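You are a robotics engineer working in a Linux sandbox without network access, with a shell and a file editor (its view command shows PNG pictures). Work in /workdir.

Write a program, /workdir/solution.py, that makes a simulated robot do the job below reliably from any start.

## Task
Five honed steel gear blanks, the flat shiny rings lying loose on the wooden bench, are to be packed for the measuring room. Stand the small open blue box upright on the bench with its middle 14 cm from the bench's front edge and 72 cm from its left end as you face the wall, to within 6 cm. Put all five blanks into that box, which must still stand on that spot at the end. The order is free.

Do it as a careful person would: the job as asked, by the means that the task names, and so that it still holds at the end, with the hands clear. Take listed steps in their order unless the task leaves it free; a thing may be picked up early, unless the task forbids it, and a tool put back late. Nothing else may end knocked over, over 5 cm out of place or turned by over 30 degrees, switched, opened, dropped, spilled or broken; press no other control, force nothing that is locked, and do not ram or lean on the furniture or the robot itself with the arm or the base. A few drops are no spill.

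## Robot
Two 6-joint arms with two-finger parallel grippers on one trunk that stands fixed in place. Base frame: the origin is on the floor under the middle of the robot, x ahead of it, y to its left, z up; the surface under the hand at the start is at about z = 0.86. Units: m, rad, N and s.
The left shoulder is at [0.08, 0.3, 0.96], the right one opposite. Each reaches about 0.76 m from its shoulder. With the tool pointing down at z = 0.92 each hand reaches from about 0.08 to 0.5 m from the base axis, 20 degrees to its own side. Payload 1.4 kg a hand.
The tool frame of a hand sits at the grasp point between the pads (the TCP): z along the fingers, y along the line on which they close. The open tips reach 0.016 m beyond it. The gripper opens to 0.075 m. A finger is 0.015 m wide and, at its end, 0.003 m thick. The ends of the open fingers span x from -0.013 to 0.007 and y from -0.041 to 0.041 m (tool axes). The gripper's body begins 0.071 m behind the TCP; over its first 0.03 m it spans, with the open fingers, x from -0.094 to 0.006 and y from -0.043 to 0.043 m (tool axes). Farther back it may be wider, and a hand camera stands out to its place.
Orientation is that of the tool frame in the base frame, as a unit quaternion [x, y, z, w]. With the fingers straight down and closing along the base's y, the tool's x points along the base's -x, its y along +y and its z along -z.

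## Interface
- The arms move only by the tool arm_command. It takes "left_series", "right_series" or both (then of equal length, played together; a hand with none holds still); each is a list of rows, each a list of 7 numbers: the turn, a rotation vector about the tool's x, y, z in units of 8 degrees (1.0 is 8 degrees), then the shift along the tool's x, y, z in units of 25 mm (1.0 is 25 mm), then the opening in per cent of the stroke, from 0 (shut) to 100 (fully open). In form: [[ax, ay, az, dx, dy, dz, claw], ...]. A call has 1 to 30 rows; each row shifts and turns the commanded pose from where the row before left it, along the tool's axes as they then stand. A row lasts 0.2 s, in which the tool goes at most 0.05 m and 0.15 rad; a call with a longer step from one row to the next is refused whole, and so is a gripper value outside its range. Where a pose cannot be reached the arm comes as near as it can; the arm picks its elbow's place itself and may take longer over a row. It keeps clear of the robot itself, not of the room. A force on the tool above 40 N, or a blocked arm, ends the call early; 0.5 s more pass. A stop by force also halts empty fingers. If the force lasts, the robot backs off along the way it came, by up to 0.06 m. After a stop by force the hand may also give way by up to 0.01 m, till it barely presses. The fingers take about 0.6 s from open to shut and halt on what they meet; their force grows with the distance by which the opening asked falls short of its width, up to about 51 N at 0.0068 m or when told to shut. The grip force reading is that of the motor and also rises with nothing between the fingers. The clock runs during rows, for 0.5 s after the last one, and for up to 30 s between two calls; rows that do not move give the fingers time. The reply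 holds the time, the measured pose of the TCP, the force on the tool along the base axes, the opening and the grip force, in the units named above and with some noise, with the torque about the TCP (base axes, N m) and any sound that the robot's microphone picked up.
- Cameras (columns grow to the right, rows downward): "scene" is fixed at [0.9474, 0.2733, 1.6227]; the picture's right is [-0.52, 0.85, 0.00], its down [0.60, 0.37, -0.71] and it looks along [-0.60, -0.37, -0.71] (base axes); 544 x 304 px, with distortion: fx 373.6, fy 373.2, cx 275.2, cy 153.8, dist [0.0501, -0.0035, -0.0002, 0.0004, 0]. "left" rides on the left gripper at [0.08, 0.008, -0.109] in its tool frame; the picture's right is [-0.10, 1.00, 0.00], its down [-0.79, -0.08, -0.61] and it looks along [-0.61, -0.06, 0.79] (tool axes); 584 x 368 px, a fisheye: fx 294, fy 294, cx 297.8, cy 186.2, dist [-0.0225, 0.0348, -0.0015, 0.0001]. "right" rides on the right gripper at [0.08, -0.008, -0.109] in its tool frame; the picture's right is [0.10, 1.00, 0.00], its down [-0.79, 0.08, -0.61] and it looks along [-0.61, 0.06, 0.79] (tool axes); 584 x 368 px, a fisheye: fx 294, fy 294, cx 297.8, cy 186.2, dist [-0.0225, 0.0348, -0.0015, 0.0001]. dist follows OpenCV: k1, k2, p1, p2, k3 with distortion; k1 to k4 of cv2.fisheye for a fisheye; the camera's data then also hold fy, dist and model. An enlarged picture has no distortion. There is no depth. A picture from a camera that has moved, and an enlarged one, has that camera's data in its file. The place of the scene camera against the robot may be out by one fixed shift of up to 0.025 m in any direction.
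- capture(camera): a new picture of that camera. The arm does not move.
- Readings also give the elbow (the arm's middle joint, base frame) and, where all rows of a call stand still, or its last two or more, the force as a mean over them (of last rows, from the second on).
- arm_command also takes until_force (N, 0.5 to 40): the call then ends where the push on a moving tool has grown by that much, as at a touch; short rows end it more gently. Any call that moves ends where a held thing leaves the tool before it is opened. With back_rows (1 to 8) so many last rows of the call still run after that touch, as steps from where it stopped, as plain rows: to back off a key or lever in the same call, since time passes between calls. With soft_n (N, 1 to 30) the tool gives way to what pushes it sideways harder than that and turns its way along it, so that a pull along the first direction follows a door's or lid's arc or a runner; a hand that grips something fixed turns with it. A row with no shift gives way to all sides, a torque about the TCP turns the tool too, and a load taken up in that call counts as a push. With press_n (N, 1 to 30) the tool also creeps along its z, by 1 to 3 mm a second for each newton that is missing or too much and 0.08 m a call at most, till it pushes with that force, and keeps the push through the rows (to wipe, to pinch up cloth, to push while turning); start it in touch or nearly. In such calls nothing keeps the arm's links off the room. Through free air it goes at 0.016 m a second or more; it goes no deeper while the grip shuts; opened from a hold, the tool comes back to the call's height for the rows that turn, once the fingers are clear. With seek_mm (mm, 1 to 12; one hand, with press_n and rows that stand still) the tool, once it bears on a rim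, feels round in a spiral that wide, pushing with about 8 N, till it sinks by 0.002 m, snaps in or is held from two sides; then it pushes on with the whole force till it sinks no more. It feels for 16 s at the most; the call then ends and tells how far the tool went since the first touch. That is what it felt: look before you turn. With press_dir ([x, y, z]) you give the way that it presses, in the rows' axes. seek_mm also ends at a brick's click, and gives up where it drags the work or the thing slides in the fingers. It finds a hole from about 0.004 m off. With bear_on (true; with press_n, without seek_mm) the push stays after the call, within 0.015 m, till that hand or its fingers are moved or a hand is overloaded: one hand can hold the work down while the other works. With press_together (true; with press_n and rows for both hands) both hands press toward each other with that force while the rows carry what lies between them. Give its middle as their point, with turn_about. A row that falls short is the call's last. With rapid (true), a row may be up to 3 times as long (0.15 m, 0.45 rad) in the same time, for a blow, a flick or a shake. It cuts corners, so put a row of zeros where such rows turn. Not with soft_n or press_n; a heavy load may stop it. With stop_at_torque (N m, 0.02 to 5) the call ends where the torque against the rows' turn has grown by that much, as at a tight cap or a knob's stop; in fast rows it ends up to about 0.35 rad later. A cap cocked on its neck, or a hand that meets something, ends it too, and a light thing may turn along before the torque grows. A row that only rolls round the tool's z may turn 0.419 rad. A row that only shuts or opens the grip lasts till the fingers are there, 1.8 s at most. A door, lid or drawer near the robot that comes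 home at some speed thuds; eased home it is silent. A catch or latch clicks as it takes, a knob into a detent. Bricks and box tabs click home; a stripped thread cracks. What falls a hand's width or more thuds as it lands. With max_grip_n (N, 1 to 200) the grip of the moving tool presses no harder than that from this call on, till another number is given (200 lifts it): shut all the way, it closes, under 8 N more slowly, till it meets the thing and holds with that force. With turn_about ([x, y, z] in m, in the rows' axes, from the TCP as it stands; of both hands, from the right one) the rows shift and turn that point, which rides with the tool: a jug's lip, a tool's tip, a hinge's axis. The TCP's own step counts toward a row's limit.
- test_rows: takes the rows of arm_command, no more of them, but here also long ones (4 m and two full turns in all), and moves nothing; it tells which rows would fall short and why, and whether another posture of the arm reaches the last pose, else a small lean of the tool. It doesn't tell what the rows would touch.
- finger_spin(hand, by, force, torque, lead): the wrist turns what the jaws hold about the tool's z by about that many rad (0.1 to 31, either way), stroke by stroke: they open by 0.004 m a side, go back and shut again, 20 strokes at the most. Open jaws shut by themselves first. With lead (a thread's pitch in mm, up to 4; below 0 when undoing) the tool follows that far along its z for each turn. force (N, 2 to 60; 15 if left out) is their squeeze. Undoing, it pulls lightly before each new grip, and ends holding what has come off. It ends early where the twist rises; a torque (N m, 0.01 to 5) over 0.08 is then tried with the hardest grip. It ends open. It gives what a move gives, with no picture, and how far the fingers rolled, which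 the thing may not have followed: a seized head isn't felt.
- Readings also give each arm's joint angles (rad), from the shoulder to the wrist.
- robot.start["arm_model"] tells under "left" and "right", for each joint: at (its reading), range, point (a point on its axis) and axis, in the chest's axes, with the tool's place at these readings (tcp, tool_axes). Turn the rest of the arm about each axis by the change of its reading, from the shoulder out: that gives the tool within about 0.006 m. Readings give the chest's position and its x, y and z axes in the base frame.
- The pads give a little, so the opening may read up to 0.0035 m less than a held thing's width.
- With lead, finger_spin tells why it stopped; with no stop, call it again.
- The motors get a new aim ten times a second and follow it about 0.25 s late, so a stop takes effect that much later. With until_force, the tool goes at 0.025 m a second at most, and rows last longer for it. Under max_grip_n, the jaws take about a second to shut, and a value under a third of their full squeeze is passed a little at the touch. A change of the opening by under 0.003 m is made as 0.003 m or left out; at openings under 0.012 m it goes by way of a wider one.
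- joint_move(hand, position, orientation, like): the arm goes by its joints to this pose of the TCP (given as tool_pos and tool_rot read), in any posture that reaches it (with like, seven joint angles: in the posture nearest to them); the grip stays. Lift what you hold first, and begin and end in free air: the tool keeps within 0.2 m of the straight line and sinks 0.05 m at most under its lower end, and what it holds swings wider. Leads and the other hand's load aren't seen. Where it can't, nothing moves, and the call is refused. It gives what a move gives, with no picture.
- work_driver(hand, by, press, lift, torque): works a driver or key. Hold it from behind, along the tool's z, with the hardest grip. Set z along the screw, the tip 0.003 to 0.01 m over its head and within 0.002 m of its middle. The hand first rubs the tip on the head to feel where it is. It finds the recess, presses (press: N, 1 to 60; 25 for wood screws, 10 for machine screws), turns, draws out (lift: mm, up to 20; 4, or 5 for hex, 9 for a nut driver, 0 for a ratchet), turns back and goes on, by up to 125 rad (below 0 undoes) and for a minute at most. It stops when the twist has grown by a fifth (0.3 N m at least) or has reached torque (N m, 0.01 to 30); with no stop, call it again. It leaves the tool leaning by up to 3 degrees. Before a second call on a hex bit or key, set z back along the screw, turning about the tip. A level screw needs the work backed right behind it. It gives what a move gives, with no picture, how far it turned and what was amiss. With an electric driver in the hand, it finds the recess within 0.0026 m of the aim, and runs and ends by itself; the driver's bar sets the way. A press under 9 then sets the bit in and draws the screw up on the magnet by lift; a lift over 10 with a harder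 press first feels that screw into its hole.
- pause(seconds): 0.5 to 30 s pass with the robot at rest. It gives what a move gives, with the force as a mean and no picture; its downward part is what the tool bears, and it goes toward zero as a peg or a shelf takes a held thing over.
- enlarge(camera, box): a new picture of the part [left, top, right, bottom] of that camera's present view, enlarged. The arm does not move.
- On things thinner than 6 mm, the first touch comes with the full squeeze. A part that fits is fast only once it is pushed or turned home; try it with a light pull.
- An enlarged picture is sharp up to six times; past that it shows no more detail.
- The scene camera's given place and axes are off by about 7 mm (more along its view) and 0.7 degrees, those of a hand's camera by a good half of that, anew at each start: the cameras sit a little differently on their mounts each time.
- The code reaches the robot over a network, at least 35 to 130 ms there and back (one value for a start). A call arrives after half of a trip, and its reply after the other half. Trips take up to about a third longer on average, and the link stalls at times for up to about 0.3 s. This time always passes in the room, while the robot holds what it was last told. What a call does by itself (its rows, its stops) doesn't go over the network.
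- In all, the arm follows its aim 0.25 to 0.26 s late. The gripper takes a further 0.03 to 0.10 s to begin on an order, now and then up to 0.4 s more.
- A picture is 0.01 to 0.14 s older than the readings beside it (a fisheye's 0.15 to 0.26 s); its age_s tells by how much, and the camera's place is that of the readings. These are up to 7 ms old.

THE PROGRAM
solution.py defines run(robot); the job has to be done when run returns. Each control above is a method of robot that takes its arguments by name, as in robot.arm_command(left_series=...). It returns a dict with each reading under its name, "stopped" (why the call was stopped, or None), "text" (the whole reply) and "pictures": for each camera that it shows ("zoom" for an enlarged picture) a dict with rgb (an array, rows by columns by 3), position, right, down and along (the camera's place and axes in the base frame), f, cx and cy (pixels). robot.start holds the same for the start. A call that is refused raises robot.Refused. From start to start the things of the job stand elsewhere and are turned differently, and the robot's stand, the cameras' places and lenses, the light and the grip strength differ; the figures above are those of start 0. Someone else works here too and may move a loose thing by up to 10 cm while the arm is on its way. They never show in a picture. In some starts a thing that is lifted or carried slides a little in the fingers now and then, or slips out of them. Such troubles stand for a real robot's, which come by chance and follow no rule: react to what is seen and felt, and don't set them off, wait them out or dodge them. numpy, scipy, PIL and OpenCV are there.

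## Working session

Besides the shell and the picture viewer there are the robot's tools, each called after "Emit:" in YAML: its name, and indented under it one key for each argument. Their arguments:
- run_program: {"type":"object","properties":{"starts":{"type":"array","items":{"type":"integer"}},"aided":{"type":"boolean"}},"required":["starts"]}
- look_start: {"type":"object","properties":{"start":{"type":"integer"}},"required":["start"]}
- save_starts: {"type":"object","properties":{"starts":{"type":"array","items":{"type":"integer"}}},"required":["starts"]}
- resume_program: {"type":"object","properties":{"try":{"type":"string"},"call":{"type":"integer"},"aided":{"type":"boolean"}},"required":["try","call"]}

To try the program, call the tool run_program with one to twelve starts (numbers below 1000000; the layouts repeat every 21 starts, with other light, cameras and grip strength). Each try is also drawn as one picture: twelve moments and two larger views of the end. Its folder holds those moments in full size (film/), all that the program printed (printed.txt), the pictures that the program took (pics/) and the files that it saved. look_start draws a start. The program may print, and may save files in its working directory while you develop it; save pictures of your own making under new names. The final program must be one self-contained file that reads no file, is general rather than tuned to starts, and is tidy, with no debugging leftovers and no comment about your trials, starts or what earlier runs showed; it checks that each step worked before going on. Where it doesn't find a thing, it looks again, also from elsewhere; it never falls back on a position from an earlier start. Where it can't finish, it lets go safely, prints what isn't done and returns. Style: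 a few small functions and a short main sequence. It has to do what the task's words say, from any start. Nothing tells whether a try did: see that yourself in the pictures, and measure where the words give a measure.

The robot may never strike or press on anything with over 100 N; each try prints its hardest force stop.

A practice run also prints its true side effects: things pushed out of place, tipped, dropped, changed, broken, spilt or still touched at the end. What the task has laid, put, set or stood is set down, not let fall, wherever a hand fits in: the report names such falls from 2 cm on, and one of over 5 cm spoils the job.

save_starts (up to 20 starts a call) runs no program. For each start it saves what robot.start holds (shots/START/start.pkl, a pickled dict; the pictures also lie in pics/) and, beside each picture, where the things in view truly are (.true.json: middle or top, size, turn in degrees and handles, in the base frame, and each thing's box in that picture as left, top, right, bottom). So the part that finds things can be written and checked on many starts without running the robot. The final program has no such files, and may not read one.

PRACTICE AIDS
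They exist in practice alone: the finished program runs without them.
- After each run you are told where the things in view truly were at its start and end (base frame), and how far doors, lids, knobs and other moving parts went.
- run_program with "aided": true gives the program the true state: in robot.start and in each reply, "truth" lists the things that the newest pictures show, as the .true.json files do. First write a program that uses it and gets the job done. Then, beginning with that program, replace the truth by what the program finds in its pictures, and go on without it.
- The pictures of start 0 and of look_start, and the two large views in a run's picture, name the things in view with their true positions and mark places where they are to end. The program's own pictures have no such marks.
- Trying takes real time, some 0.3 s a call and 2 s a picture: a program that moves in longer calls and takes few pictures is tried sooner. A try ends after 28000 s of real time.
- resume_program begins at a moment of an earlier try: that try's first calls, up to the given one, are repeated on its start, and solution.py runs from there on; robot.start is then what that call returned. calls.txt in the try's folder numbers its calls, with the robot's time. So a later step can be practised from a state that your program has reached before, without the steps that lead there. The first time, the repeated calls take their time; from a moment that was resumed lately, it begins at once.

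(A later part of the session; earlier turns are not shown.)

```bash
cd /workdir && cat src/p3_job.py; cat src/p9_dev.py; cat build.sh ev.sh tr.sh
```

```text
# ---------------------------------------------------------------- choosing a grasp

def tilt_of(pose):
    """How far the fingers lean toward the side that faces away from the camera."""
    return np.arctan2(-pose[2, 0], -pose[2, 2])


def skew_of(box):
    """The box's turn from standing with its long sides along the bench."""
    return (yaw_of(box) + np.pi / 2) % np.pi - np.pi / 2


def hand_points(opening):
    body = itertools.product((-0.094, -0.045, 0.006), (-0.05, 0, 0.05), (-0.071,))
    camera = CAMERA + 0.022 * np.array(list(itertools.product((-1, 0, 1), repeat=3)))
    return np.vstack([finger_points(opening, 1), finger_points(opening, -1), list(body), camera])


def gap_to_box(points, box):
    local = abs(apply(inv(box), points) - (0, 0, BOX_HEIGHT / 2)) - (*BOX_HALF, BOX_HEIGHT / 2)
    return (np.linalg.norm(np.maximum(local, 0), axis=1) + np.minimum(local.max(1), 0)).min()


def gap_to_blanks(points, blanks):
    return min((np.maximum(np.linalg.norm(points[:, :2] - blank[:2, 3], axis=1) - RADIUS,
                           points[:, 2] - blank[2, 3]).min() for blank in blanks), default=1.0)


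def box_gap(box, blanks):
    return min((gap_to_box([blank[:3, 3]], box) - RADIUS for blank in blanks), default=1.0)


def shortfall(arm, pose):
    """How badly the arm misses this pose (rad, with 1 cm counting as 0.1)."""
    got = arm.nearest(pose)
    return angle_between(got, pose) + 10 * gap_between(got, pose)


def blank_grasp(blank, yaw, tilt, side):
    """One finger in the bore and the other outside the rim on this side, the tips just off the bench."""
    height = FINGER_NEAR * np.sin(tilt) + FINGER_Z[-1] * np.cos(tilt) + 0.001 - THICK
    return frame(blank[:3, 3], (0, 0, yaw)) @ tool((-0.005, side * 0.0265, height), 0, tilt)


def box_grasp(box, yaw, tilt, side):
    """The fingers astride the wall that runs along the yaw on this side; short of its middle if they lean far."""
    quarters = round((yaw - yaw_of(box)) / (np.pi / 2))
    along, across = BOX_HALF[::-1] if quarters % 2 else BOX_HALF
    depth = min(0.024, 0.03 / np.tan(tilt))
    height = BOX_HEIGHT - depth + FINGER_NEAR * np.sin(tilt) + FINGER_Z[-1] * np.cos(tilt)
    back = np.interp(tilt, (0.8, 1.0), (0.005, along - 0.04))
    return box @ frame(turn=(0, 0, quarters * np.pi / 2)) @ tool((-back, side * (across - BOX_WALL / 2), height), 0, tilt)


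def most_tilt(level):
    """Beyond this tilt the fingers would lie on the box's near wall."""
    return np.arctan(0.04 / max(BOX_HEIGHT - BOX_WALL - level * THICK, 0.04))


def stack_pose(box, level, held):
    """The hand's pose to lay a blank held so on the stack: off the middle, to leave room for the outer finger."""
    place = (0, np.sign(held[1, 3]) * (0.0175 - 0.0022 * level), BOX_WALL + (level + 1) * THICK)
    tilt = np.clip(tilt_of(inv(held)), np.radians(20), most_tilt(level))
    return frame(box[:3, 3], (0, 0, skew_of(box))) @ tool(place, 0, tilt) @ frame(-held[:3, 3])


def stacking_cost(arm, box, level, tilt, side):
    held = inv(blank_grasp(np.eye(4), 0, tilt, side))
    pose = stack_pose(box, level, held)
    got = arm.nearest(pose)
    return (10 * max(tilt_of(got) - most_tilt(level), 0) + 2 * np.arccos(min((got @ held)[2, 2], 1))
            + 50 * gap_between(got, pose) + shortfall(arm, at_height(pose, CLEAR)) / 2)


def picking_cost(arm, blank, grasp, box, blanks):
    pose = blank_grasp(blank, *grasp)
    points = apply(pose, hand_points(BLANK_OPENING))
    gap = min(gap_to_box(points, box), gap_to_blanks(points, [b for b in blanks if b is not blank]))
    return (10 * shortfall(arm, pose) + shortfall(arm, shifted(pose, z=0.04)) + 40 * max(0.02 - gap, 0)
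            + abs(grasp[0] - arm.bearing(blank[:, 3]) / 2) / 4 + abs(grasp[1] - np.radians(24)) / 2)


def plan_pick(arms, wanted, box, blanks, tried, laying_cost):
    """The easiest of the wanted blanks to pick and to lay, not as tried before: (arm, blank, (yaw, tilt, side))."""
    plans = []
    for arm, tilt, side in itertools.product(arms, np.radians((22, 27, 32, 38, 45)), (1, -1)):
        cost = laying_cost(arm, tilt, side)
        for blank, turn in itertools.product(wanted, (-0.8, -0.4, 0, 0.4, 0.8)):
            grasp = (arm.bearing(blank[:, 3]) / 2 + turn, tilt, side)
            again = sum(distance(blank_grasp(blank, *grasp), pose) < 0.025 for pose in tried)
            if arm.span(blank[:, 3]) < 0.75:
                plans.append((cost + picking_cost(arm, blank, grasp, box, blanks) + again / 2, arm, blank, grasp))
    if not plans:
        raise Failed('no blank is within reach')
    return min(plans, key=lambda plan: plan[0])[1:]


def plan_box(arms, box, place, blanks):
    """How to take the box to this place, turned as squarely as one grasp allows: (arm, grasp, its new yaw)."""
    plans = []
    for arm, quarters, side, tilt in itertools.product(arms, range(4), (1, -1), np.radians((32, 40, 46, 52, 58, 64))):
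        yaw = (yaw_of(box) + quarters * np.pi / 2 + np.pi) % (2 * np.pi) - np.pi
        if abs(yaw) > 1.5:
            continue
        pose = box_grasp(box, yaw, tilt, side)
        cost = 10 * shortfall(arm, pose) + 2 * shortfall(arm, shifted(pose, z=0.045)) + tilt / 4
        square = -skew_of(box)
        for turn in square - np.sign(square) * np.array((0, 0.4, 0.8, np.pi)):
            end = frame((*place, BENCH), (0, 0, yaw_of(box) + turn)) @ inv(box) @ pose
            swing = max(abs(yaw - arm.bearing(box[:, 3])), abs(yaw + turn - arm.bearing(place)))
            gap = min(gap_to_blanks(apply(p, hand_points(BOX_OPENING)), blanks) for p in (pose, end))
            plans.append((cost + 10 * shortfall(arm, end) + 2 * abs(np.sin(turn - square)) + 40 * max(0.01 - gap, 0)
                          + swing / 4 + 5 * max(swing - 1.1, 0), arm, (yaw, tilt, side), yaw_of(box) + turn))
    return min(plans, key=lambda plan: plan[0])[1:]


def box_place(spot, blanks):
    """The place nearest the spot, within 2 cm, at which the box keeps clear of the blanks."""
    shifts = [s for s in itertools.product(np.arange(-0.02, 0.021, 0.005), repeat=2) if np.hypot(*s) < 0.021]
    return min(spot + shifts, key=lambda place: np.linalg.norm(place - spot)
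               + 3 * max(0.025 - box_gap(frame((*place, BENCH)), blanks), 0))


def free_place(blank, front, boxes, others):
    """Where to lay a blank that is in the way: near by, along the bench's front, clear of boxes and other blanks."""
    def cost(place):
        gap = min([box_gap(box, [place]) for box in boxes] + [distance(place, other) - 2 * RADIUS for other in others])
        return distance(place, blank) + 10 * max(0.05 - gap, 0)

    places = itertools.product(front + np.array((0.07, 0.11, 0.15)), np.arange(-0.4, 0.41, 0.02), [BENCH + THICK])
    return min(map(frame, places), key=cost)


# ---------------------------------------------------------------- looking

def find_spot(arm):
    """The box's spot, measured from the bench's front left corner, seen from close by with the left hand."""
    place = (0.31, 0.46, 1.02)
    for _ in range(6):
        arm.travel(tool(place, arm.bearing(place) / 3, np.radians(17)))
        front, end = find_corner(arm.look())
        if end is not None and place[2] < CLEAR and end - place[1] < 0.1:
            return np.array([front + FROM_FRONT, end - FROM_LEFT])
        place = (front - 0.03, place[1] + 0.1, 1.02) if end is None else (front - 0.03, end - 0.06, BENCH + 0.07)
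    raise Failed("the bench's left end is not to be seen")


def blanks_in(view, front):
    fits = (fit_blank(view, frame((x, y, BENCH + THICK))) for x, y in find_blanks(view, front))
    return [fit for fit in fits if fit is not None and distance(fit, view.pose) < 0.5]


def survey(arms, front, expected):
    """The loose blanks, roughly, each as seen from nearest; looks from elsewhere until as many show as expected."""
    sightings = []
    for outlook in (None, (0.38, 0.2, -0.3), (0.36, 0.36, 0.4), (0.48, 0.2, 0.0)):
        for arm in arms:
            if outlook:
                arm.travel(tool((outlook[0], outlook[1] * arm.sign, 1.05), outlook[2] * arm.sign, np.radians(33)))
            view = arm.look()
            sightings += [(distance(blank, view.pose), blank) for blank in blanks_in(view, front)]
            arm.park()
        blanks = []
        for _, blank in sorted(sightings, key=lambda sighting: sighting[0]):
            if all(distance(blank, other) > 1.6 * RADIUS for other in blanks):
                blanks.append(frame((*blank[:2, 3], BENCH + THICK)))
        if len(blanks) >= expected:
            break
    return blanks


def sight_blank(arm, guess, front, leeway=0.02):
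    """The blank at guess as the hand's camera shows it now."""
    for part in (CLOSE, None):
        for blank in blanks_in(arm.look(part), front):
            if distance(blank, guess) < leeway:
                return arm.level_by(blank, BENCH + THICK)
    raise Failed('a blank is no longer where it was seen')


def sight_box(arm, guess, lean=0.03):
    """The box at guess as the hand's camera shows it now; lean is how unsure the hand's lean is."""
    for part in (None, WIDE):
        view = arm.look(part)
        if arm.held is not None:
            top = blank_outline(None)[0]
            view.hide(apply(arm.pose @ arm.held, np.r_[top, top - (0, 0, THICK)]))
        box = find_box(view, lean, guess)
        if box is not None and distance(box, guess) < 0.045:
            box = arm.level_by(box, BENCH)
            return box @ frame(turn=(0, 0, np.pi * round((yaw_of(guess) - yaw_of(box)) / np.pi)))
    raise Failed('the box is no longer where it was seen')


def sight_held(arm):
    """Note how the blank now sits in the fingers."""
    blank = fit_blank(arm.look(CLOSE), arm.pose @ arm.held)
    if arm.opening < 0.015:
        arm.taken_at = arm.held = None
        raise Failed('a blank slipped out of the fingers')
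    if blank is not None:
        arm.held = inv(arm.pose) @ blank


def face(arm, place):
    """Bring the camera to where it has all of the box in view, if that stands at this place."""
    back = max(0.1, arm.span(place) - 0.52)
    arm.travel(frame((*place[:2], BENCH), (0, 0, arm.bearing(place))) @ tool((-back, 0, 0.15), 0, np.radians(33)))


def inspect_box(robot, arms, guess):
    """Find the box and look at it closely with the nearer hand."""
    rough = find_box(View(robot.capture(camera='scene')['pictures']['scene']), 0.02)
    for place in [pose[:2, 3] for pose in (rough, guess) if pose is not None] + list(np.array([(0.6, -0.1), (0.6, 0.1)])):
        arm = min(arms, key=lambda arm: arm.span(place))
        face(arm, place)
        box = find_box(arm.look(), 0.08)
        if box is not None:
            face(arm, box[:, 3])
            return arm, sight_box(arm, box, 0.08)
        arm.park()
    raise Failed('the box is not to be seen standing upright')


# ---------------------------------------------------------------- handling

def take(arm, thing, sight, grasp_of, above, leeway):
    """Bring the open hand over a thing, look until it is right above it, go down and grip. Returns the thing."""
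    for _ in range(5):
        arm.move(shifted(grasp_of(thing), z=above), pace=0.025, within=0.003)
        thing = sight(thing)
        goal = grasp_of(thing)
        if gap_between(shifted(goal, z=above), arm.pose) < leeway:
            arm.move(goal, pace=0.012, within=leeway / 4)
            if gap_between(goal, arm.pose) > leeway:
                raise Failed('the fingers came down on something')
            arm.grip(0)
            arm.taken_at = arm.pose
            return thing
    raise Failed('the hand does not settle over its aim')


def release(arm):
    arm.taken_at = arm.held = None
    arm.relax()
    arm.grip(arm.opening + 0.009)
    arm.move(at_height(arm.pose, CLEAR), pace=0.015)


def set_down(arm, goal):
    """Carry what the hand holds to where the hand has this pose, lower it till it stands and let go."""
    if distance(arm.pose, goal) > 0.017:
        arm.travel(shifted(goal, z=0.03), pace=0.02)
    arm.lower(goal)
    release(arm)


def carry_box(arm, box, grasp, place, yaw, loaded):
    """Take the box by a wall to this place and yaw. A loaded one is pinched above its load, and slid."""
    shallower, lift = (0.01, 0.003) if loaded else (0, 0.03)
    arm.claw = 100 * BOX_OPENING / STROKE
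    face(arm, box[:, 3])
    box = sight_box(arm, box, 0.08)
    arm.move(at_height(box_grasp(box, *grasp), CLEAR))
    box = take(arm, box, lambda guess: sight_box(arm, guess, 0.015),
               lambda seen: shifted(box_grasp(seen, *grasp), z=shallower), 0.045 - shallower, 0.01)
    start = arm.pose
    end = frame((*place, BENCH), (0, 0, yaw)) @ inv(box) @ start
    arm.move(shifted(start, z=lift), pace=0.015)
    arm.move(shifted(start, x=(end[0, 3] - start[0, 3]) / 3, z=lift), pace=0.025)
    arm.move(shifted(end, z=lift), pace=0.025, within=0.004)
    set_down(arm, end)


def pick_blank(arm, blank, grasp, front):
    arm.claw = 100 * BLANK_OPENING / STROKE
    arm.travel(at_height(blank_grasp(blank, *grasp), CLEAR))
    blank = take(arm, sight_blank(arm, blank, front, 0.045), lambda guess: sight_blank(arm, guess, front),
                 lambda seen: blank_grasp(seen, *grasp), 0.03, 0.006)
    if not 0.022 < arm.opening < 0.036:
        arm.taken_at = None
        raise Failed('the fingers did not close on a blank')
    arm.held = inv(arm.pose) @ blank
    arm.move(shifted(arm.pose, z=0.03), pace=0.012)
    sight_held(arm)


def stack_blank(arm, box, level):
    """Carry the held blank low to the box, lift it over the rim and lay it on the stack. Returns the stack's count."""
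    goal = stack_pose(box, level, arm.held)
    away = (arm.pose @ arm.held)[:2, 3] - box[:2, 3]
    if np.linalg.norm(away) > 0.19:
        arm.move(at_height(shifted(goal, *0.17 * away / np.linalg.norm(away)), arm.pose[2, 3]), pace=0.025)
    arm.travel(at_height(shifted(goal, x=-0.05), CLEAR), pace=0.022)
    box = sight_box(arm, box, 0.06)
    for _ in range(6):
        arm.move(at_height(stack_pose(box, level, arm.held), ENTRY), pace=0.02, within=0.004)
        sight_held(arm)
        box = sight_box(arm, box)
        goal = stack_pose(box, level, arm.held)
        if distance(arm.pose, goal) < 0.007:
            arm.move(at_height(goal, ENTRY - 0.008), pace=0.012, within=0.003)
            above = arm.lower(goal)
            if above < 0.018 and arm.opening > 0.015:
                release(arm)
                return level + 1 + max(round(above / THICK - 0.25), 0)
            arm.move(at_height(arm.pose, ENTRY), pace=0.02)
    raise Failed('a blank does not go into the box')


def feel_stack(arm, box):
    """How many blanks lie in a well filled box, from the height at which the shut fingertips touch them."""
    tips = frame(box[:3, 3], (0, 0, skew_of(box))) @ tool((0.025, 0, BOX_WALL + BLANKS * THICK), 0, np.radians(33))
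    goal, arm.claw = tips @ frame((-FINGER_NEAR, 0, -FINGER_Z[-1])), 0
    arm.travel(at_height(goal, ENTRY))
    count = BLANKS + round(arm.lower(goal) / THICK)
    release(arm)
    return count


# ---------------------------------------------------------------- the job

class Job:
    """What is known of the bench, and the steps that are chosen from it."""

    def __init__(self, robot):
        self.robot, self.arms = robot, [Arm(robot, 'left'), Arm(robot, 'right')]
        self.spot = self.front = self.box = None
        self.packed, self.box_checked, self.leeway, self.tried = 0, False, 0.025, []

    def step(self):
        """Do the next thing; returns whether the job is done."""
        self.clear_hands()
        if self.spot is None:
            self.get_bearings()
        if not self.box_checked:
            self.box = inspect_box(self.robot, self.arms, self.box)[1]
            self.box_checked = True
            self.clear_hands()
        if not self.box_stands():
            self.stand_box()
        elif self.packed < BLANKS:
            self.pack_blank()
        else:
            return True

    def clear_hands(self):
        """Set a held box down where it is, put a held blank back, and draw both hands in."""
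        for arm in self.arms:
            if arm.taken_at is not None:
                set_down(arm, at_height(arm.pose, arm.taken_at[2, 3]) if arm.held is None else arm.taken_at)
            elif arm.claw == 0:
                release(arm)
            arm.park()

    def get_bearings(self):
        for arm in self.arms:
            arm.calibrate()
            arm.park()
        self.spot = find_spot(self.arms[0])
        self.front = self.spot[0] - FROM_FRONT
        self.arms[0].park()

    def box_stands(self):
        """Whether the box is on its spot; a loaded one is left where it is unless it nears the limit."""
        off, skew = (0.045, 0.5) if self.packed else (self.leeway, 0.15)
        return np.linalg.norm(self.box[:2, 3] - self.spot) < off and abs(skew_of(self.box)) < skew

    def stand_box(self):
        blanks = survey(self.arms, self.front, BLANKS - self.packed)
        place = box_place(self.spot, blanks)
        in_the_way = [blank for blank in blanks if box_gap(frame((*place, BENCH)), [blank]) < 0.008]
        if in_the_way:
            arm, blank, grasp = self.pick(in_the_way, blanks, lambda *_: 0)
            aside = free_place(blank, self.front, [self.box, frame((*self.spot, BENCH))], blanks)
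            set_down(arm, blank_grasp(aside, *grasp))
        else:
            self.box_checked = False
            arm, grasp, yaw = plan_box(self.arms, self.box, place, blanks)
            carry_box(arm, self.box, grasp, place, yaw, self.packed > 0)
            self.leeway = min(self.leeway + 0.008, 0.045)

    def pick(self, wanted, blanks, laying_cost):
        arm, blank, grasp = plan_pick(self.arms, wanted, self.box, blanks, self.tried, laying_cost)
        self.tried.append(blank_grasp(blank, *grasp))
        pick_blank(arm, blank, grasp, self.front)
        self.tried.pop()
        return arm, blank, grasp

    def pack_blank(self):
        blanks = survey(self.arms, self.front, BLANKS - self.packed)
        if blanks:
            arm = self.pick(blanks, blanks, lambda arm, *grasp: stacking_cost(arm, self.box, self.packed, *grasp))[0]
            self.packed = stack_blank(arm, self.box, self.packed)
        elif feel_stack(*inspect_box(self.robot, self.arms, self.box)) >= BLANKS:
            self.packed = BLANKS
        else:
            raise Failed('a blank is missing')
        self.box_checked = self.packed < BLANKS


def run(robot):
    job = Job(robot)
    for _ in range(STEPS):
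        try:
            if job.step():
                print('Done: the box stands on its spot with all five blanks in it.')
                return
        except (Failed, robot.Refused) as trouble:
            print(trouble)
            job.box_checked = False
    try:
        job.clear_hands()
    except (Failed, robot.Refused) as trouble:
        print(trouble)
    print(f'Not done: {job.packed} of {BLANKS} blanks are known to be in the box, '
          f"which is {'' if job.box is not None and job.box_stands() else 'not '}on its spot.")


# ================================================================ development logging
import pickle, time, traceback
np.set_printoptions(precision=4, suppress=True, linewidth=200)
LOG, DEPTH, NOW = [], [0], {}


def _short(x):
    if isinstance(x, Arm):
        return x.side
    if isinstance(x, np.ndarray) and x.shape == (4, 4):
        if x[2, 2] < 0:
            return '<%.4f %.4f %.4f y%.1f t%.1f r%.1f>' % (*x[:3, 3], np.degrees(yaw_of(x)), np.degrees(tilt_of(x)), np.degrees(np.arcsin(x[2, 1])))
        return '[%.4f %.4f %.4f y%.1f n%.1f,%.1f]' % (*x[:3, 3], np.degrees(yaw_of(x)), *np.degrees(x[:2, 2]))
    if isinstance(x, (list, tuple)):
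        return '(' + ', '.join(map(_short, x)) + ')'
    if isinstance(x, float):
        return '%.4f' % x
    if isinstance(x, (int, np.ndarray, str, type(None), bool)):
        return str(x)
    return '.'


def _say(*a):
    with open('trace.txt', 'a') as f:
        print('%6.1f #%d' % (NOW.get('time', 0), NOW.get('calls', 0)), '  ' * DEPTH[0], *a, file=f)


def _trace(owner, name, after=None, enter=False):
    f = owner[name] if isinstance(owner, dict) else getattr(owner, name)

    def g(*a, **k):
        if enter:
            _say('BEGIN', name, _short(a))
        DEPTH[0] += 1
        try:
            r = f(*a, **k)
        except Failed as e:
            DEPTH[0] -= 1
            _say('FAILED', name, e)
            raise
        DEPTH[0] -= 1
        _say(name, after(r, *a) if after else _short(r))
        return r
    owner.__setitem__(name, g) if isinstance(owner, dict) else setattr(owner, name, g)


class _Spy:
    def __init__(self, robot):
        self._r, self.start, self.Refused = robot, robot.start, robot.Refused

    def __getattr__(self, name):
        def call(**k):
            r = getattr(self._r, name)(**k)
            NOW['calls'] = NOW.get('calls', 0) + 1
            NOW.update({k: v for k, v in r.items() if k not in ('pictures',) and v is not None})
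            if r.get('pictures'):
                NOW['pic'] = list(r['pictures'].values())[0]
                if k.get('camera') == 'scene':
                    LOG.append(dict(tag='scene', side='scene', pic=NOW['pic'], truth=r.get('truth')))
            if r.get('stopped') or 'out of reach' in r['text'] or 'sound' in r['text'].lower() or 'heard' in r['text'].lower():
                _say('TEXT', ' | '.join(l for l in r['text'].split('\n') if not l.startswith(('left_', 'right_', 'chest'))))
            return r
        return call


def _looked(view, arm, part=None):
    stack = [f.name for f in traceback.extract_stack() if f.name not in ('g', '_looked', '<listcomp>', '<lambda>')]
    LOG.append(dict(tag=stack[-1], side=arm.side, pic=NOW['pic'], cam=view.pose.copy(), hand=arm.pose, reading=arm.reading, opening=arm.opening, held=arm.held,
                    truth=NOW.pop('truth', None), part=part, call=NOW['calls']))
    return 'L%d %s' % (len(LOG) - 1, part and 'zoom')


def _moved(r, arm, goal, *a):
    p = arm.pose
    return '%s %s miss %s %.1f F%s w%.4f' % (arm.side, _short(goal), ((p - goal)[:3, 3] * 1000).round(1), np.degrees(angle_between(p, goal)),
                                           NOW[arm.side + '_contact_force'], arm.opening)


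_trace(Arm, 'look', _looked)
_trace(Arm, 'move', _moved)
_trace(Arm, 'lower')
_trace(Arm, 'relax', lambda r, arm: _short(arm.pose))
_trace(Arm, 'grip', lambda r, arm, w: 'w%.4f f%.1f' % (arm.opening, NOW[arm.side + '_finger_force']))
_trace(Arm, 'calibrate', lambda r, arm: 'CAL %s %s' % (arm.side, arm.camera - (0.08, 0.008 * arm.sign, -0.109)))
_trace(Arm, 'level_by', lambda r, arm, t, h: '%s lean %s rise %.4f' % (_short(t), np.degrees(arm.lean[:2]).round(1), arm.rise))
for _n in 'find_corner find_spot plan_pick plan_box survey set_down find_box'.split():
    if _n in globals():
        _trace(globals(), _n)
_trace(globals(), 'sight_held', lambda r, arm: 'in hand %s world %s' % (arm.held[:3, 3], _short(arm.pose @ arm.held)))
for _n in 'carry_box pick_blank stack_blank inspect_box feel_stack'.split():
    if _n in globals():
        _trace(globals(), _n, enter=True)


def _record(name, kind):
    f = globals()[name]

    def g(view, *a, **k):
        r = f(view, *a, **k)
        if r is not None and LOG:
            LOG[-1].setdefault('fits', []).append((kind, r))
        return r
    globals()[name] = g


_record('find_box', 'box')
_record('fit_blank', 'blank')
_send, JLOG = Arm.send, []


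def _logged_send(arm, poses):
    way, before = arm.way.copy(), arm.joints.copy()
    try:
        _send(arm, poses)
    finally:
        JLOG.append(dict(side=arm.side, call=NOW['calls'], command=poses[-1], reading=arm.reading, way=way, before=before, joints=arm.joints.copy(), rows=len(poses),
                         claw=arm.claw, opening=arm.opening, raw=NOW[arm.side + '_joint angles'], force=NOW[arm.side + '_contact_force'], text=NOW['text']))


Arm.send = _logged_send
_run = run


def run(robot):
    t = time.time()
    try:
        _run(_Spy(robot))
    except Exception:
        print(traceback.format_exc()[-600:])
    finally:
        print('time', NOW.get('time'), 'calls', NOW.get('calls'), 'pictures', len(LOG))
        pickle.dump(LOG, open('log.pkl', 'wb'))
        pickle.dump(JLOG, open('joints.pkl', 'wb'))
#!/bin/sh
cd /workdir
cat src/p1_see.py src/p2_arm.py src/p3_job.py > core.py
if [ "$1" = final ]; then cp core.py solution.py; else cat core.py src/p9_dev.py > solution.py; fi
python -c "import ast;ast.parse(open('solution.py').read())"
#!/bin/sh
grep -E "FAILED (pick|carry|stack|inspect|surv|find|calib|set_|count)|^ *[0-9.]+ #[0-9]+ +(plan_|inspect_box|lower|count|find_spot)|TEXT" /workdir/runs/$1/trace.txt | grep -v -E "${2:-XXXX}" | sed -E 's/^ *[0-9.]+ //; s/ n0.0,0.0//g; s/ y-?0.0\]/]/g; s/0\.([0-9]{3})[0-9]/.\1/g; s/  +/ /g; s/; the commanded pose is now the measured one//; s/time: [0-9.]+ \| //' | cut -c1-140
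#!/bin/sh
# usage: tr.sh run from to   (calls range)
awk -v a=$2 -v b=$3 '{n=substr($2,2)+0; if(n>=a && n<=b) print}' /workdir/runs/$1/trace.txt | grep -v -E "find_box|${4:-XXXX}" | sed -E 's/^ *[0-9.]+ //; s/  +/ /g; s/ F\[[^]]*\]//; s/0\.([0-9]{3})[0-9]/.\1/g; s/(move|left|right) (left|right) /\1 /' | cut -c1-170
```

```bash
cd /workdir && ./build.sh && ls runs | tail -8 && ls
```

```text
009_start13
009_start8
010_start13
010_start14
010_start16
010_start2
010_start7
010_start8
an1.py
an2.py
an3.py
an4.py
an5.py
an6.py
an7.py
base.py
build.sh
cam.py
core.py
edges.py
ev.sh
feat.py
feat2.py
fitr.py
geo.py
jl.py
kin.py
lay.py
lg.py
mont.py
p1path.py
pics
plot.py
reach.py
runs
shots
showlog.py
solution.py
src
src_bak1
start0
summ.py
t_boxdim.py
t_cal.py
t_hand.py
t_plan.py
t_ring.py
t_scene.py
tile.py
tr.sh
viz
```

Emit:
run_program:
  starts: [2,7,8,13]
  aided: true

```text
start 2: the program ran to its end; ended at 435 s after 297 calls; force stops 0; side effects: none; picture: runs/011_start2/film.png
truly, at the start (base frame, m): sample box middle [0.628, -0.05, 0.9], turned 90.0 degrees; checking bench top top [0.74, -0.08, 0.86], turned 90.0 degrees; honed gear blank middle [0.379, 0.269, 0.866], turned 90.0 degrees; honed gear blank middle [0.508, 0.28, 0.866], turned -160.0 degrees; honed gear blank middle [0.399, -0.191, 0.866], turned -22.0 degrees; honed gear blank middle [0.513, -0.18, 0.866], turned -86.0 degrees; honed gear blank middle [0.437, 0.129, 0.866], turned -160.0 degrees; green peg tray middle [0.688, -0.415, 0.893], turned -90.0 degrees; top bench drawer middle [0.546, -0.57, 0.71], slid to 0.0 (shut 0.0, open 0.42); blue peg tray middle [0.688, 0.255, 0.893], turned -90.0 degrees; sponge middle [0.688, 0.5, 0.876]
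truly, at the end (base frame, m): sample box middle [0.488, -0.004, 0.9], turned 179.0 degrees; checking bench top top [0.74, -0.08, 0.86], turned 90.0 degrees; honed gear blank middle [0.487, -0.016, 0.894], turned 91.0 degrees; honed gear blank middle [0.49, -0.019, 0.882], turned -160.0 degrees; honed gear blank middle [0.487, -0.011, 0.918], turned -29.0 degrees; honed gear blank middle [0.49, 0.011, 0.87], turned -99.0 degrees; honed gear blank middle [0.488, -0.014, 0.906], turned -152.0 degrees; blue peg tray middle [0.688, 0.255, 0.893], turned -90.0 degrees
truly, parts that move: top bench drawer slides from 0 (shut) to 420 (open) mm: 0 at the start, 0 to 0 on the way, 0 at the end; gauge plunger slides from 0 (shut) to 28 (open) mm: -0 at the start, -0 to -0 on the way, -0 at the end; parts scale tare button slides from 0 (shut) to 2 (open) mm: -0 at the start, -0 to -0 on the way, -0 at the end; demagnetiser switch turns from 0 (shut) to 90 (open) degrees: 0 at the start, 0 to 0 on the way, 0 at the end
stopped in row 7 (right hand): the held thing left the tool; the commanded pose is now the measured one
Done: the box stands on its spot with all five blanks in it.
time 434.9 calls 297 pictures 66

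start 7: the program ran to its end; ended at 536 s after 367 calls; force stops 0; side effects: none; picture: runs/011_start7/film.png
truly, at the start (base frame, m): sample box middle [0.728, -0.061, 0.9], turned 88.0 degrees; checking bench top top [0.79, -0.08, 0.86], turned 90.0 degrees; honed gear blank middle [0.434, 0.166, 0.866], turned 176.0 degrees; honed gear blank middle [0.602, 0.24, 0.866], turned 116.0 degrees; honed gear blank middle [0.42, -0.159, 0.866], turned 0.0 degrees; honed gear blank middle [0.592, -0.226, 0.866], turned -161.0 degrees; honed gear blank middle [0.54, 0.121, 0.866], turned 90.0 degrees; top bench drawer middle [0.596, -0.57, 0.71], slid to 0.0 (shut 0.0, open 0.42); blue peg tray middle [0.79, 0.226, 0.893], turned -90.0 degrees; green peg tray middle [0.79, -0.444, 0.893], turned -90.0 degrees; sponge middle [0.79, 0.471, 0.876]
truly, at the end (base frame, m): sample box middle [0.53, 0.009, 0.9], turned -179.0 degrees; checking bench top top [0.79, -0.08, 0.86], turned 90.0 degrees; honed gear blank middle [0.534, 0.02, 0.905], turned -177.0 degrees; honed gear blank middle [0.533, 0.022, 0.893], turned 120.0 degrees; honed gear blank middle [0.534, 0.003, 0.917], turned -175.0 degrees; honed gear blank middle [0.531, -0.009, 0.87], turned 100.0 degrees
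truly, parts that move: top bench drawer slides from 0 (shut) to 420 (open) mm: 0 at the start, 0 to 0 on the way, 0 at the end; gauge plunger slides from 0 (shut) to 28 (open) mm: -0 at the start, -0 to -0 on the way, -0 at the end; demagnetiser switch turns from 0 (shut) to 90 (open) degrees: 0 at the start, 0 to 0 on the way, 0 at the end; parts scale tare button slides from 0 (shut) to 2 (open) mm: -0 at the start, -0 to -0 on the way, -0 at the end
stopped in row 7 (left hand): the held thing left the tool; the commanded pose is now the measured one
stopped in row 6 (left hand): the held thing left the tool; the commanded pose is now the measured one
stopped in row 6 (right hand): the held thing left the tool; the commanded pose is now the measured one
Done: the box stands on its spot with all five blanks in it.
time 535.8 calls 367 pictures 82

start 8: the program ran to its end; ended at 469 s after 327 calls; force stops 0; side effects: none; picture: runs/011_start8/film.png
truly, at the start (base frame, m): sample box middle [0.684, -0.156, 0.9], turned -42.0 degrees; checking bench top top [0.74, -0.18, 0.86], turned 90.0 degrees; honed gear blank middle [0.373, 0.207, 0.866], turned 92.0 degrees; honed gear blank middle [0.505, 0.229, 0.866], turned -19.0 degrees; honed gear blank middle [0.381, -0.248, 0.866], turned 78.0 degrees; honed gear blank middle [0.5, -0.323, 0.866], turned 14.0 degrees; honed gear blank middle [0.401, 0.069, 0.866], turned -88.0 degrees; sponge middle [0.682, 0.4, 0.876]; blue peg tray middle [0.682, 0.155, 0.893], turned -90.0 degrees; green peg tray middle [0.682, -0.515, 0.893], turned -90.0 degrees
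truly, at the end (base frame, m): sample box middle [0.469, -0.106, 0.9], turned 1.0 degrees; checking bench top top [0.74, -0.18, 0.86], turned 90.0 degrees; honed gear blank middle [0.474, -0.093, 0.905], turned 61.0 degrees; honed gear blank middle [0.472, -0.113, 0.917], turned -5.0 degrees; honed gear blank middle [0.469, -0.093, 0.893], turned -118.0 degrees; sponge middle [0.682, 0.4, 0.876]
truly, parts that move: top bench drawer slides from 0 (shut) to 420 (open) mm: 0 at the start, 0 to 0 on the way, 0 at the end; gauge plunger slides from 0 (shut) to 28 (open) mm: -0 at the start, -0 to -0 on the way, -0 at the end; parts scale tare button slides from 0 (shut) to 2 (open) mm: -0 at the start, -0 to -0 on the way, -0 at the end; demagnetiser switch turns from 0 (shut) to 90 (open) degrees: 0 at the start, 0 to 0 on the way, 0 at the end
a blank is no longer where it was seen
Done: the box stands on its spot with all five blanks in it.
time 469.0 calls 327 pictures 74

start 13: the program ran to its end; ended at 383 s after 275 calls; force stops 0; side effects: none; picture: runs/011_start13/film.png
truly, at the start (base frame, m): sample box middle [0.631, -0.06, 0.9], turned -112.0 degrees; checking bench top top [0.79, -0.13, 0.86], turned 90.0 degrees; honed gear blank middle [0.439, 0.303, 0.866], turned 160.0 degrees; honed gear blank middle [0.59, 0.262, 0.866], turned -97.0 degrees; honed gear blank middle [0.444, -0.198, 0.866], turned -115.0 degrees; honed gear blank middle [0.595, -0.23, 0.866], turned -176.0 degrees; honed gear blank middle [0.55, 0.108, 0.866], turned 175.0 degrees; blue peg tray middle [0.79, 0.24, 0.893], turned -90.0 degrees; green peg tray middle [0.79, -0.43, 0.893], turned -90.0 degrees; top bench drawer middle [0.596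, -0.62, 0.71], slid to 0.0 (shut 0.0, open 0.42); sponge middle [0.79, 0.485, 0.876]
truly, at the end (base frame, m): sample box middle [0.546, -0.047, 0.9], turned 180.0 degrees; checking bench top top [0.79, -0.13, 0.86], turned 90.0 degrees; honed gear blank middle [0.55, -0.067, 0.906], turned 168.0 degrees; honed gear blank middle [0.59, 0.262, 0.866], turned -97.0 degrees; honed gear blank middle [0.548, -0.027, 0.881], turned 180.0 degrees; honed gear blank middle [0.548, -0.065, 0.894], turned 179.0 degrees
truly, parts that move: top bench drawer slides from 0 (shut) to 420 (open) mm: 0 at the start, 0 to 0 on the way, 0 at the end; gauge plunger slides from 0 (shut) to 28 (open) mm: -0 at the start, -0 to -0 on the way, -0 at the end; parts scale tare button slides from 0 (shut) to 2 (open) mm: -0 at the start, -0 to -0 on the way, -0 at the end; demagnetiser switch turns from 0 (shut) to 90 (open) degrees: 0 at the start, 0 to 0 on the way, 0 at the end
Done: the box stands on its spot with all five blanks in it.
time 383.0 calls 275 pictures 55
```

```bash
cd /workdir && for s in 13 7; do echo == $s; ./ev.sh 011_start$s; done
```

```text
== 13
#25 find_spot [ .534 -.040]
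#34 inspect_box (right, [.633 -.049 .860 y70.4])
#39 plan_box (right, (1.2290, .802, 1), .000)
#60 lower .003
#71 inspect_box (right, [.543 -.035 .860 y-178.3])
#76 plan_pick (right, [.441 -.202 .872], (.125, .471, -1))
#115 lower -.001
#123 plan_pick (right, [.587 -.231 .872], (.064, .471, -1))
#157 lower -.002
#165 plan_pick (left, [.562 .103 .872], (-.186, .663, 1))
#195 lower -.000
#203 plan_pick (left, [.436 .305 .872], (.007, .663, 1))
#236 lower .019
#250 lower .018
#263 lower .016
#274 inspect_box (right, [.547 -.034 .860 y1.7])
== 7
#25 find_spot [.529 .020]
#34 inspect_box (right, [.735 -.074 .860 y85.4])
#39 plan_box (right, (-.081, 1.1170, -1), 3.1416)
#54 lower .016
#65 inspect_box (left, [.533 -.004 .860 y0.7])
#70 plan_pick (left, [.433 .173 .872], (-.164, .471, 1))
#82 TEXT left joints allow a turn about the tool's z of: [2.269, -1.92] | stopped in row 7 (left hand): the held thing left the tool
#82 FAILED pick_blank stopped in row 7 (left hand): the held thing left the tool
#93 inspect_box (left, [.532 -.003 .860 y0.6])
#98 plan_pick (left, [.530 .128 .872], (-.175, .471, 1))
#125 lower .044
#140 lower -.002
#148 plan_pick (left, [.599 .242 .872], (-.052, .471, 1))
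#158 TEXT left joints allow a turn about the tool's z of: [2.094, -2.094] | stopped in row 6 (left hand): the held thing left the tool
#158 FAILED pick_blank stopped in row 6 (left hand): the held thing left the tool
#169 inspect_box (left, [.532 -.003 .860 y0.9])
#174 plan_pick (right, [.598 -.229 .872], (.064, .471, -1))
#186 TEXT right joints allow a turn about the tool's z of: [2.094, -2.094] | stopped in row 6 (right hand): the held thing left the tool
#186 FAILED pick_blank stopped in row 6 (right hand): the held thing left the tool
#197 inspect_box (left, [.533 -.003 .860 y0.8])
#202 plan_pick (right, [.423 -.159 .872], (.184, .471, -1))
#238 lower .004
#246 plan_pick (left, [.595 .241 .872], (-.054, .558, -1))
#276 lower .001
#284 plan_pick (left, [.419 .171 .872], (-.171, .558, -1))
#316 lower .001
#324 plan_pick (right, [.581 -.233 .872], (.063, .663, 1))
#355 lower .001
#366 inspect_box (right, [.536 .001 .860 y-0.7])
```

```bash
cd /workdir && for s in 2 8; do echo == $s; ./ev.sh 011_start$s; done
```

```text
== 2
#25 find_spot [0.487 .018]
#34 inspect_box (right, [.629 -.042 .860 y90.7])
#39 plan_box (right, (.012, .802, -1), 3.1416)
#55 lower .000
#67 inspect_box (right, [.489 .004 .860 y0.3])
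#72 plan_pick (right, [.511 -.182 .872], (.127, .471, -1))
#104 lower .001
#112 plan_pick (right, [.396 -.195 .872], (.150, .471, -1))
#124 TEXT right joints allow a turn about the tool's z of: [1.92, -2.269] | stopped in row 7 (right hand): the held thing left the tool
#124 FAILED pick_blank stopped in row 7 (right hand): the held thing left the tool
#135 inspect_box (right, [.490 .003 .860 y0.3])
#140 plan_pick (left, [.519 .275 .872], (-.027, .471, 1))
#169 lower .000
#177 plan_pick (left, [.375 .274 .872], (-.040, .471, 1))
#209 lower .000
#217 plan_pick (left, [.426 .135 .872], (-.211, .471, 1))
#244 lower .000
#252 plan_pick (right, [.390 -.194 .872], (.154, .471, 1))
#285 lower -.002
#296 inspect_box (right, [.490 .004 .860 y0.3])
== 8
#25 find_spot [ .474 -.110]
#34 inspect_box (right, [.689 -.170 .860 y134.6])
#39 plan_box (right, (-.792, 1.1170, -1), 3.1416)
#73 lower .005
#84 inspect_box (right, [.477 -.116 .860 y-3.0])
#89 plan_pick (right, [.388 -.252 .872], (.071, .384, -1))
#121 lower .000
#129 plan_pick (right, [.495 -.327 .872], (-.031, .384, -1))
#137 FAILED pick_blank a blank is no longer where it was seen
#146 inspect_box (right, [.477 -.115 .860 y-3.4])
#151 plan_pick (right, [.573 -.274 .872], (.025, .384, -1))
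#187 lower -.000
#195 plan_pick (right, [.394 .082 .872], (.426, .384, -1))
#229 lower -.001
#237 plan_pick (right, [.369 .216 .872], (.515, .663, -1))
#275 lower -.001
#283 plan_pick (left, [.500 .237 .872], (-.070, .663, 1))
#315 lower .004
#326 inspect_box (right, [.478 -.115 .860 y-3.2])
```

```bash
cd /workdir && ./tr.sh 011_start13 200 275 "look|relax"
```

```text
#203 survey ([.436 .305 .872 y-0.0 n0.0,0.0], [.586 .263 .872 y-0.0 n0.0,0.0])
#203 plan_pick (left, [.436 .305 .872 y-0.0 n0.0,0.0], (.007, .663, 1))
#203 BEGIN pick_blank (left, [.436 .305 .872 y-0.0 n0.0,0.0], (.007, .663, 1), .394)
#204 move <.430 .332 .985 y0.4 t38.0 r0.0> miss [-0.3 0.7 -1.8] 0.6 w.046
#206 level_by [.440 .303 .866 y0.0 n-0.0,-0.5] lean [0.1 2.7] rise -.001
#207 move <.434 .329 .907 y0.4 t38.0 r0.0> miss [ 0.3 -0.7 1.6] 0.3 w.046
#209 level_by [.440 .302 .873 y-0.0 n0.1,-0.1] lean [0.1 2.7] rise -.002
#213 move <.434 .329 .877 y0.4 t38.0 r0.0> miss [0.7 0.4 1.3] 0.3 w.046
#214 grip w.027 f56.8
#216 move <.435 .330 .908 y0.6 t38.2 r0.1> miss [1.4 0.4 2.6] 0.4 w.027
#218 sight_held in hand [-.001 -.029 0.01 ] world [.445 .301 .904 y0.2 n-0.6,-0.6]
#218 pick_blank None
#218 BEGIN stack_blank (left, [.543 -.035 .860 y-178.3 n0.0,0.0], 3)
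#220 move <.487 .146 .911 y1.7 t37.5 r0.0> miss [-0.1 0.2 0.2] 0.3 w.026
#221 move <.487 .146 .985 y1.4 t37.3 r-0.1> miss [ 1.9 -1.3 -0.6] 0.2 w.026
#222 move <.485 -.017 .985 y1.7 t37.5 r0.0> miss [ 4. 2.1 -3. ] 1.5 w.026
#224 level_by [.547 -.055 .861 y179.1 n-1.0,0.7] lean [0. 3.8] rise -.003
#226 move <.537 -.035 .977 y-0.9 t37.5 r0.0> miss [-3. -0.8 -1.8] 2.1 w.026
#228 sight_held in hand [-.001 -.029 0.01 ] world [.541 -.065 .969 y-2.2 n-1.7,0.7]
#230 level_by [.544 -.053 .864 y179.0 n1.2,-0.2] lean [0.6 2.8] rise -.007
#233 move <.539 -.035 .969 y-1.0 t37.5 r0.0> miss [0.2 2.5 1.1] 2.7 w.026
#234 move <.539 -.035 .956 y-1.0 t37.5 r0.0> miss [-0.1 -2.5 -0.8] 2.0 w.026
#235 move <.539 -.035 .941 y-1.0 t37.5 r0.0> miss [3. 1.4 0.9] 0.5 w.026
#236 move <.539 -.035 .928 y-1.0 t37.5 r0.0> miss [ 0.3 -1.4 9.5] 1.4 w.026
#236 lower .019
#237 move <.539 -.036 .977 y-1.2 t38.5 r-1.0> miss [-3.2 -0.7 5. ] 2.3 w.026
#241 move <.539 -.035 .977 y-1.0 t37.5 r0.0> miss [-3.1 0.7 4.5] 3.5 w.026
#243 sight_held in hand [-.001 -.029 0.01 ] world [.542 -.063 .976 y-2.8 n-2.8,1.6]
#245 level_by [.546 -.052 .859 y179.2 n0.3,-0.2] lean [0.6 2.4] rise -.007
#247 move <.539 -.034 .969 y-0.8 t37.5 r0.0> miss [ 0.4 -1.3 -1.5] 3.3 w.026
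#248 move <.539 -.034 .953 y-0.8 t37.5 r0.0> miss [ 0.2 2. -2.8] 1.0 w.026
#249 move <.539 -.034 .936 y-0.8 t37.5 r0.0> miss [ 2.2 -3.6 1.1] 1.5 w.026
#250 move <.539 -.034 .923 y-0.8 t37.5 r0.0> miss [ 3.6 -1. 12.3] 1.9 w.026
#250 lower .018
#252 move <.543 -.035 .977 y-0.7 t38.9 r-1.3> miss [ -1.2 1.1 -10.5] 2.4 w.026
#253 move <.539 -.034 .977 y-0.8 t37.5 r0.0> miss [ 0.1 -1.1 -3. ] 3.7 w.026
#255 sight_held in hand [-.001 -.029 0.01 ] world [.546 -.065 .968 y-2.0 n-3.0,1.9]
#257 level_by [.546 -.053 .859 y179.2 n0.2,-0.1] lean [0.7 2.2] rise -.006
#259 move <.539 -.035 .969 y-0.8 t37.5 r0.0> miss [-1. 0.1 -1.3] 3.4 w.026
#260 move <.539 -.035 .953 y-0.8 t37.5 r0.0> miss [1.6 0.7 5.8] 2.7 w.026
#261 move <.539 -.035 .945 y-0.8 t37.5 r0.0> miss [-2.5 -1. -4.7] 0.7 w.026
#262 move <.539 -.035 .926 y-0.8 t37.5 r0.0> miss [ 3.9 -1.2 8.4] 1.8 w.026
#263 move <.539 -.035 .921 y-0.8 t37.5 r0.0> miss [ 2.2 -4.3 12.9] 2.0 w.026
#263 lower .016
#265 grip w.035 f0.0
#266 move <.541 -.039 .985 y-1.1 t39.0 r-1.0> miss [-1. 0.6 0.1] 4.1 w.035
#266 stack_blank 5
#267 move <.300 .330 1.0800 y-8.6 t34.0 r0.0> miss [ 0.7 0. -1. ] 0.4 w.035
#267 BEGIN inspect_box (., (left, right), [.543 -.035 .860 y-178.3 n0.0,0.0])
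#269 move <.421 -.103 1.0100 y28.4 t33.0 r0.0> miss [-1.7 0.8 -4.7] 0.8 w.034
#272 move <.457 -.083 1.0100 y28.6 t33.0 r0.0> miss [ 1.3 -0.2 1.6] 0.3 w.034
#274 level_by [.546 -.037 .856 y1.7 n0.3,0.8] lean [0.8 2.9] rise -.007
#274 inspect_box (right, [.547 -.034 .860 y1.7 n0.0,0.0])
#275 move <.300 -.330 1.0800 y8.6 t34.0 r0.0> miss [1. 0.1 0.6] 0.3 w.034
```

```bash
cd /workdir && cat lg.py; grep -E "look L" runs/011_start13/trace.txt | awk '{printf "%s:%s ", $2, $4}'
```

```text
from core import *
import pickle,sys,glob
np.set_printoptions(precision=4,suppress=True,linewidth=190)
def load(d): return pickle.load(open(sorted(glob.glob(f'/workdir/runs/{d}'))[-1]+'/log.pkl','rb'))
def view(l):
    v=View(l['pic'])
    if 'cam' in l:
        v.pose=l['cam']
        for s in(-1,1): v.hide(apply(l['hand'],finger_points(l['opening'],s)))
    return v
def draw(im,v,pose,kind,col=(0,255,0)):
    pts=(box_outline if kind=='box' else blank_outline)(apply(inv(pose),v.pose[:3,3]))[0]
    for p in v.pixels(apply(pose,pts)):
        if np.all(abs(p)<3000): cv2.circle(im,tuple(np.round(p*16).astype(int)),14,col,-1,cv2.LINE_AA,4)
def image(l,fits=None,label='',mask=False):
    im=l['pic']['rgb'][:,:,::-1].copy();v=view(l)
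    if mask: im[v.hidden>0]//=2
    for k,p in (l.get('fits',[]) if fits is None else fits): draw(im,v,p,k)
    if l['side']!='scene': im=im[::-1,::-1].copy()
    cv2.putText(im,label,(5,20),0,0.7,(0,255,255),2)
    return im
def sheet(ims,nc=4,W=480,out='viz/a.png'):
    ims=[cv2.resize(im,None,fx=W/im.shape[1],fy=W/im.shape[1],interpolation=cv2.INTER_AREA) for im in ims];rows=[]
    for i in range(0,len(ims),nc):
        r=ims[i:i+nc];o=np.zeros((max(x.shape[0] for x in r),W*nc,3),np.uint8)
        for k,x in enumerate(r):o[:x.shape[0],k*W:k*W+x.shape[1]]=x
        rows.append(o)
    cv2.imwrite(out,np.vstack(rows))
if __name__=='__main__':
    L=load(sys.argv[1]);idx=[]
    for a in sys.argv[2].split(','):
        if a[0].isdigit(): idx+=list(range(int(a.split('-')[0]),int(a.split('-')[-1])+1))
        else: idx+=[i for i,l in enumerate(L) if l['tag']==a]
    sheet([image(L[i],label=f"L{i} {L[i]['tag']}") for i in idx if i<len(L)],*map(int,sys.argv[3:]))
#7:L0 #10:L1 #14:L2 #17:L3 #21:L4 #25:L5 #31:L7 #34:L8 #37:L9 #39:L10 #42:L11 #49:L12 #68:L14 #71:L15 #74:L16 #76:L17 #79:L18 #82:L19 #91:L20 #98:L21 #104:L22 #106:L23 #121:L24 #123:L25 #126:L26 #129:L27 #138:L28 #143:L29 #147:L30 #149:L31 #163:L32 #165:L33 #168:L34 #171:L35 #177:L36 #182:L37 #186:L38 #188:L39 #201:L40 #203:L41 #206:L42 #209:L43 #218:L44 #224:L45 #228:L46 #230:L47 #243:L48 #245:L49 #255:L50 #257:L51 #271:L53 #274:L54 
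```

```bash
cd /workdir && python lg.py 011_start13 45,46,47,49,51,54 3 600
```

```text
(no output)
```

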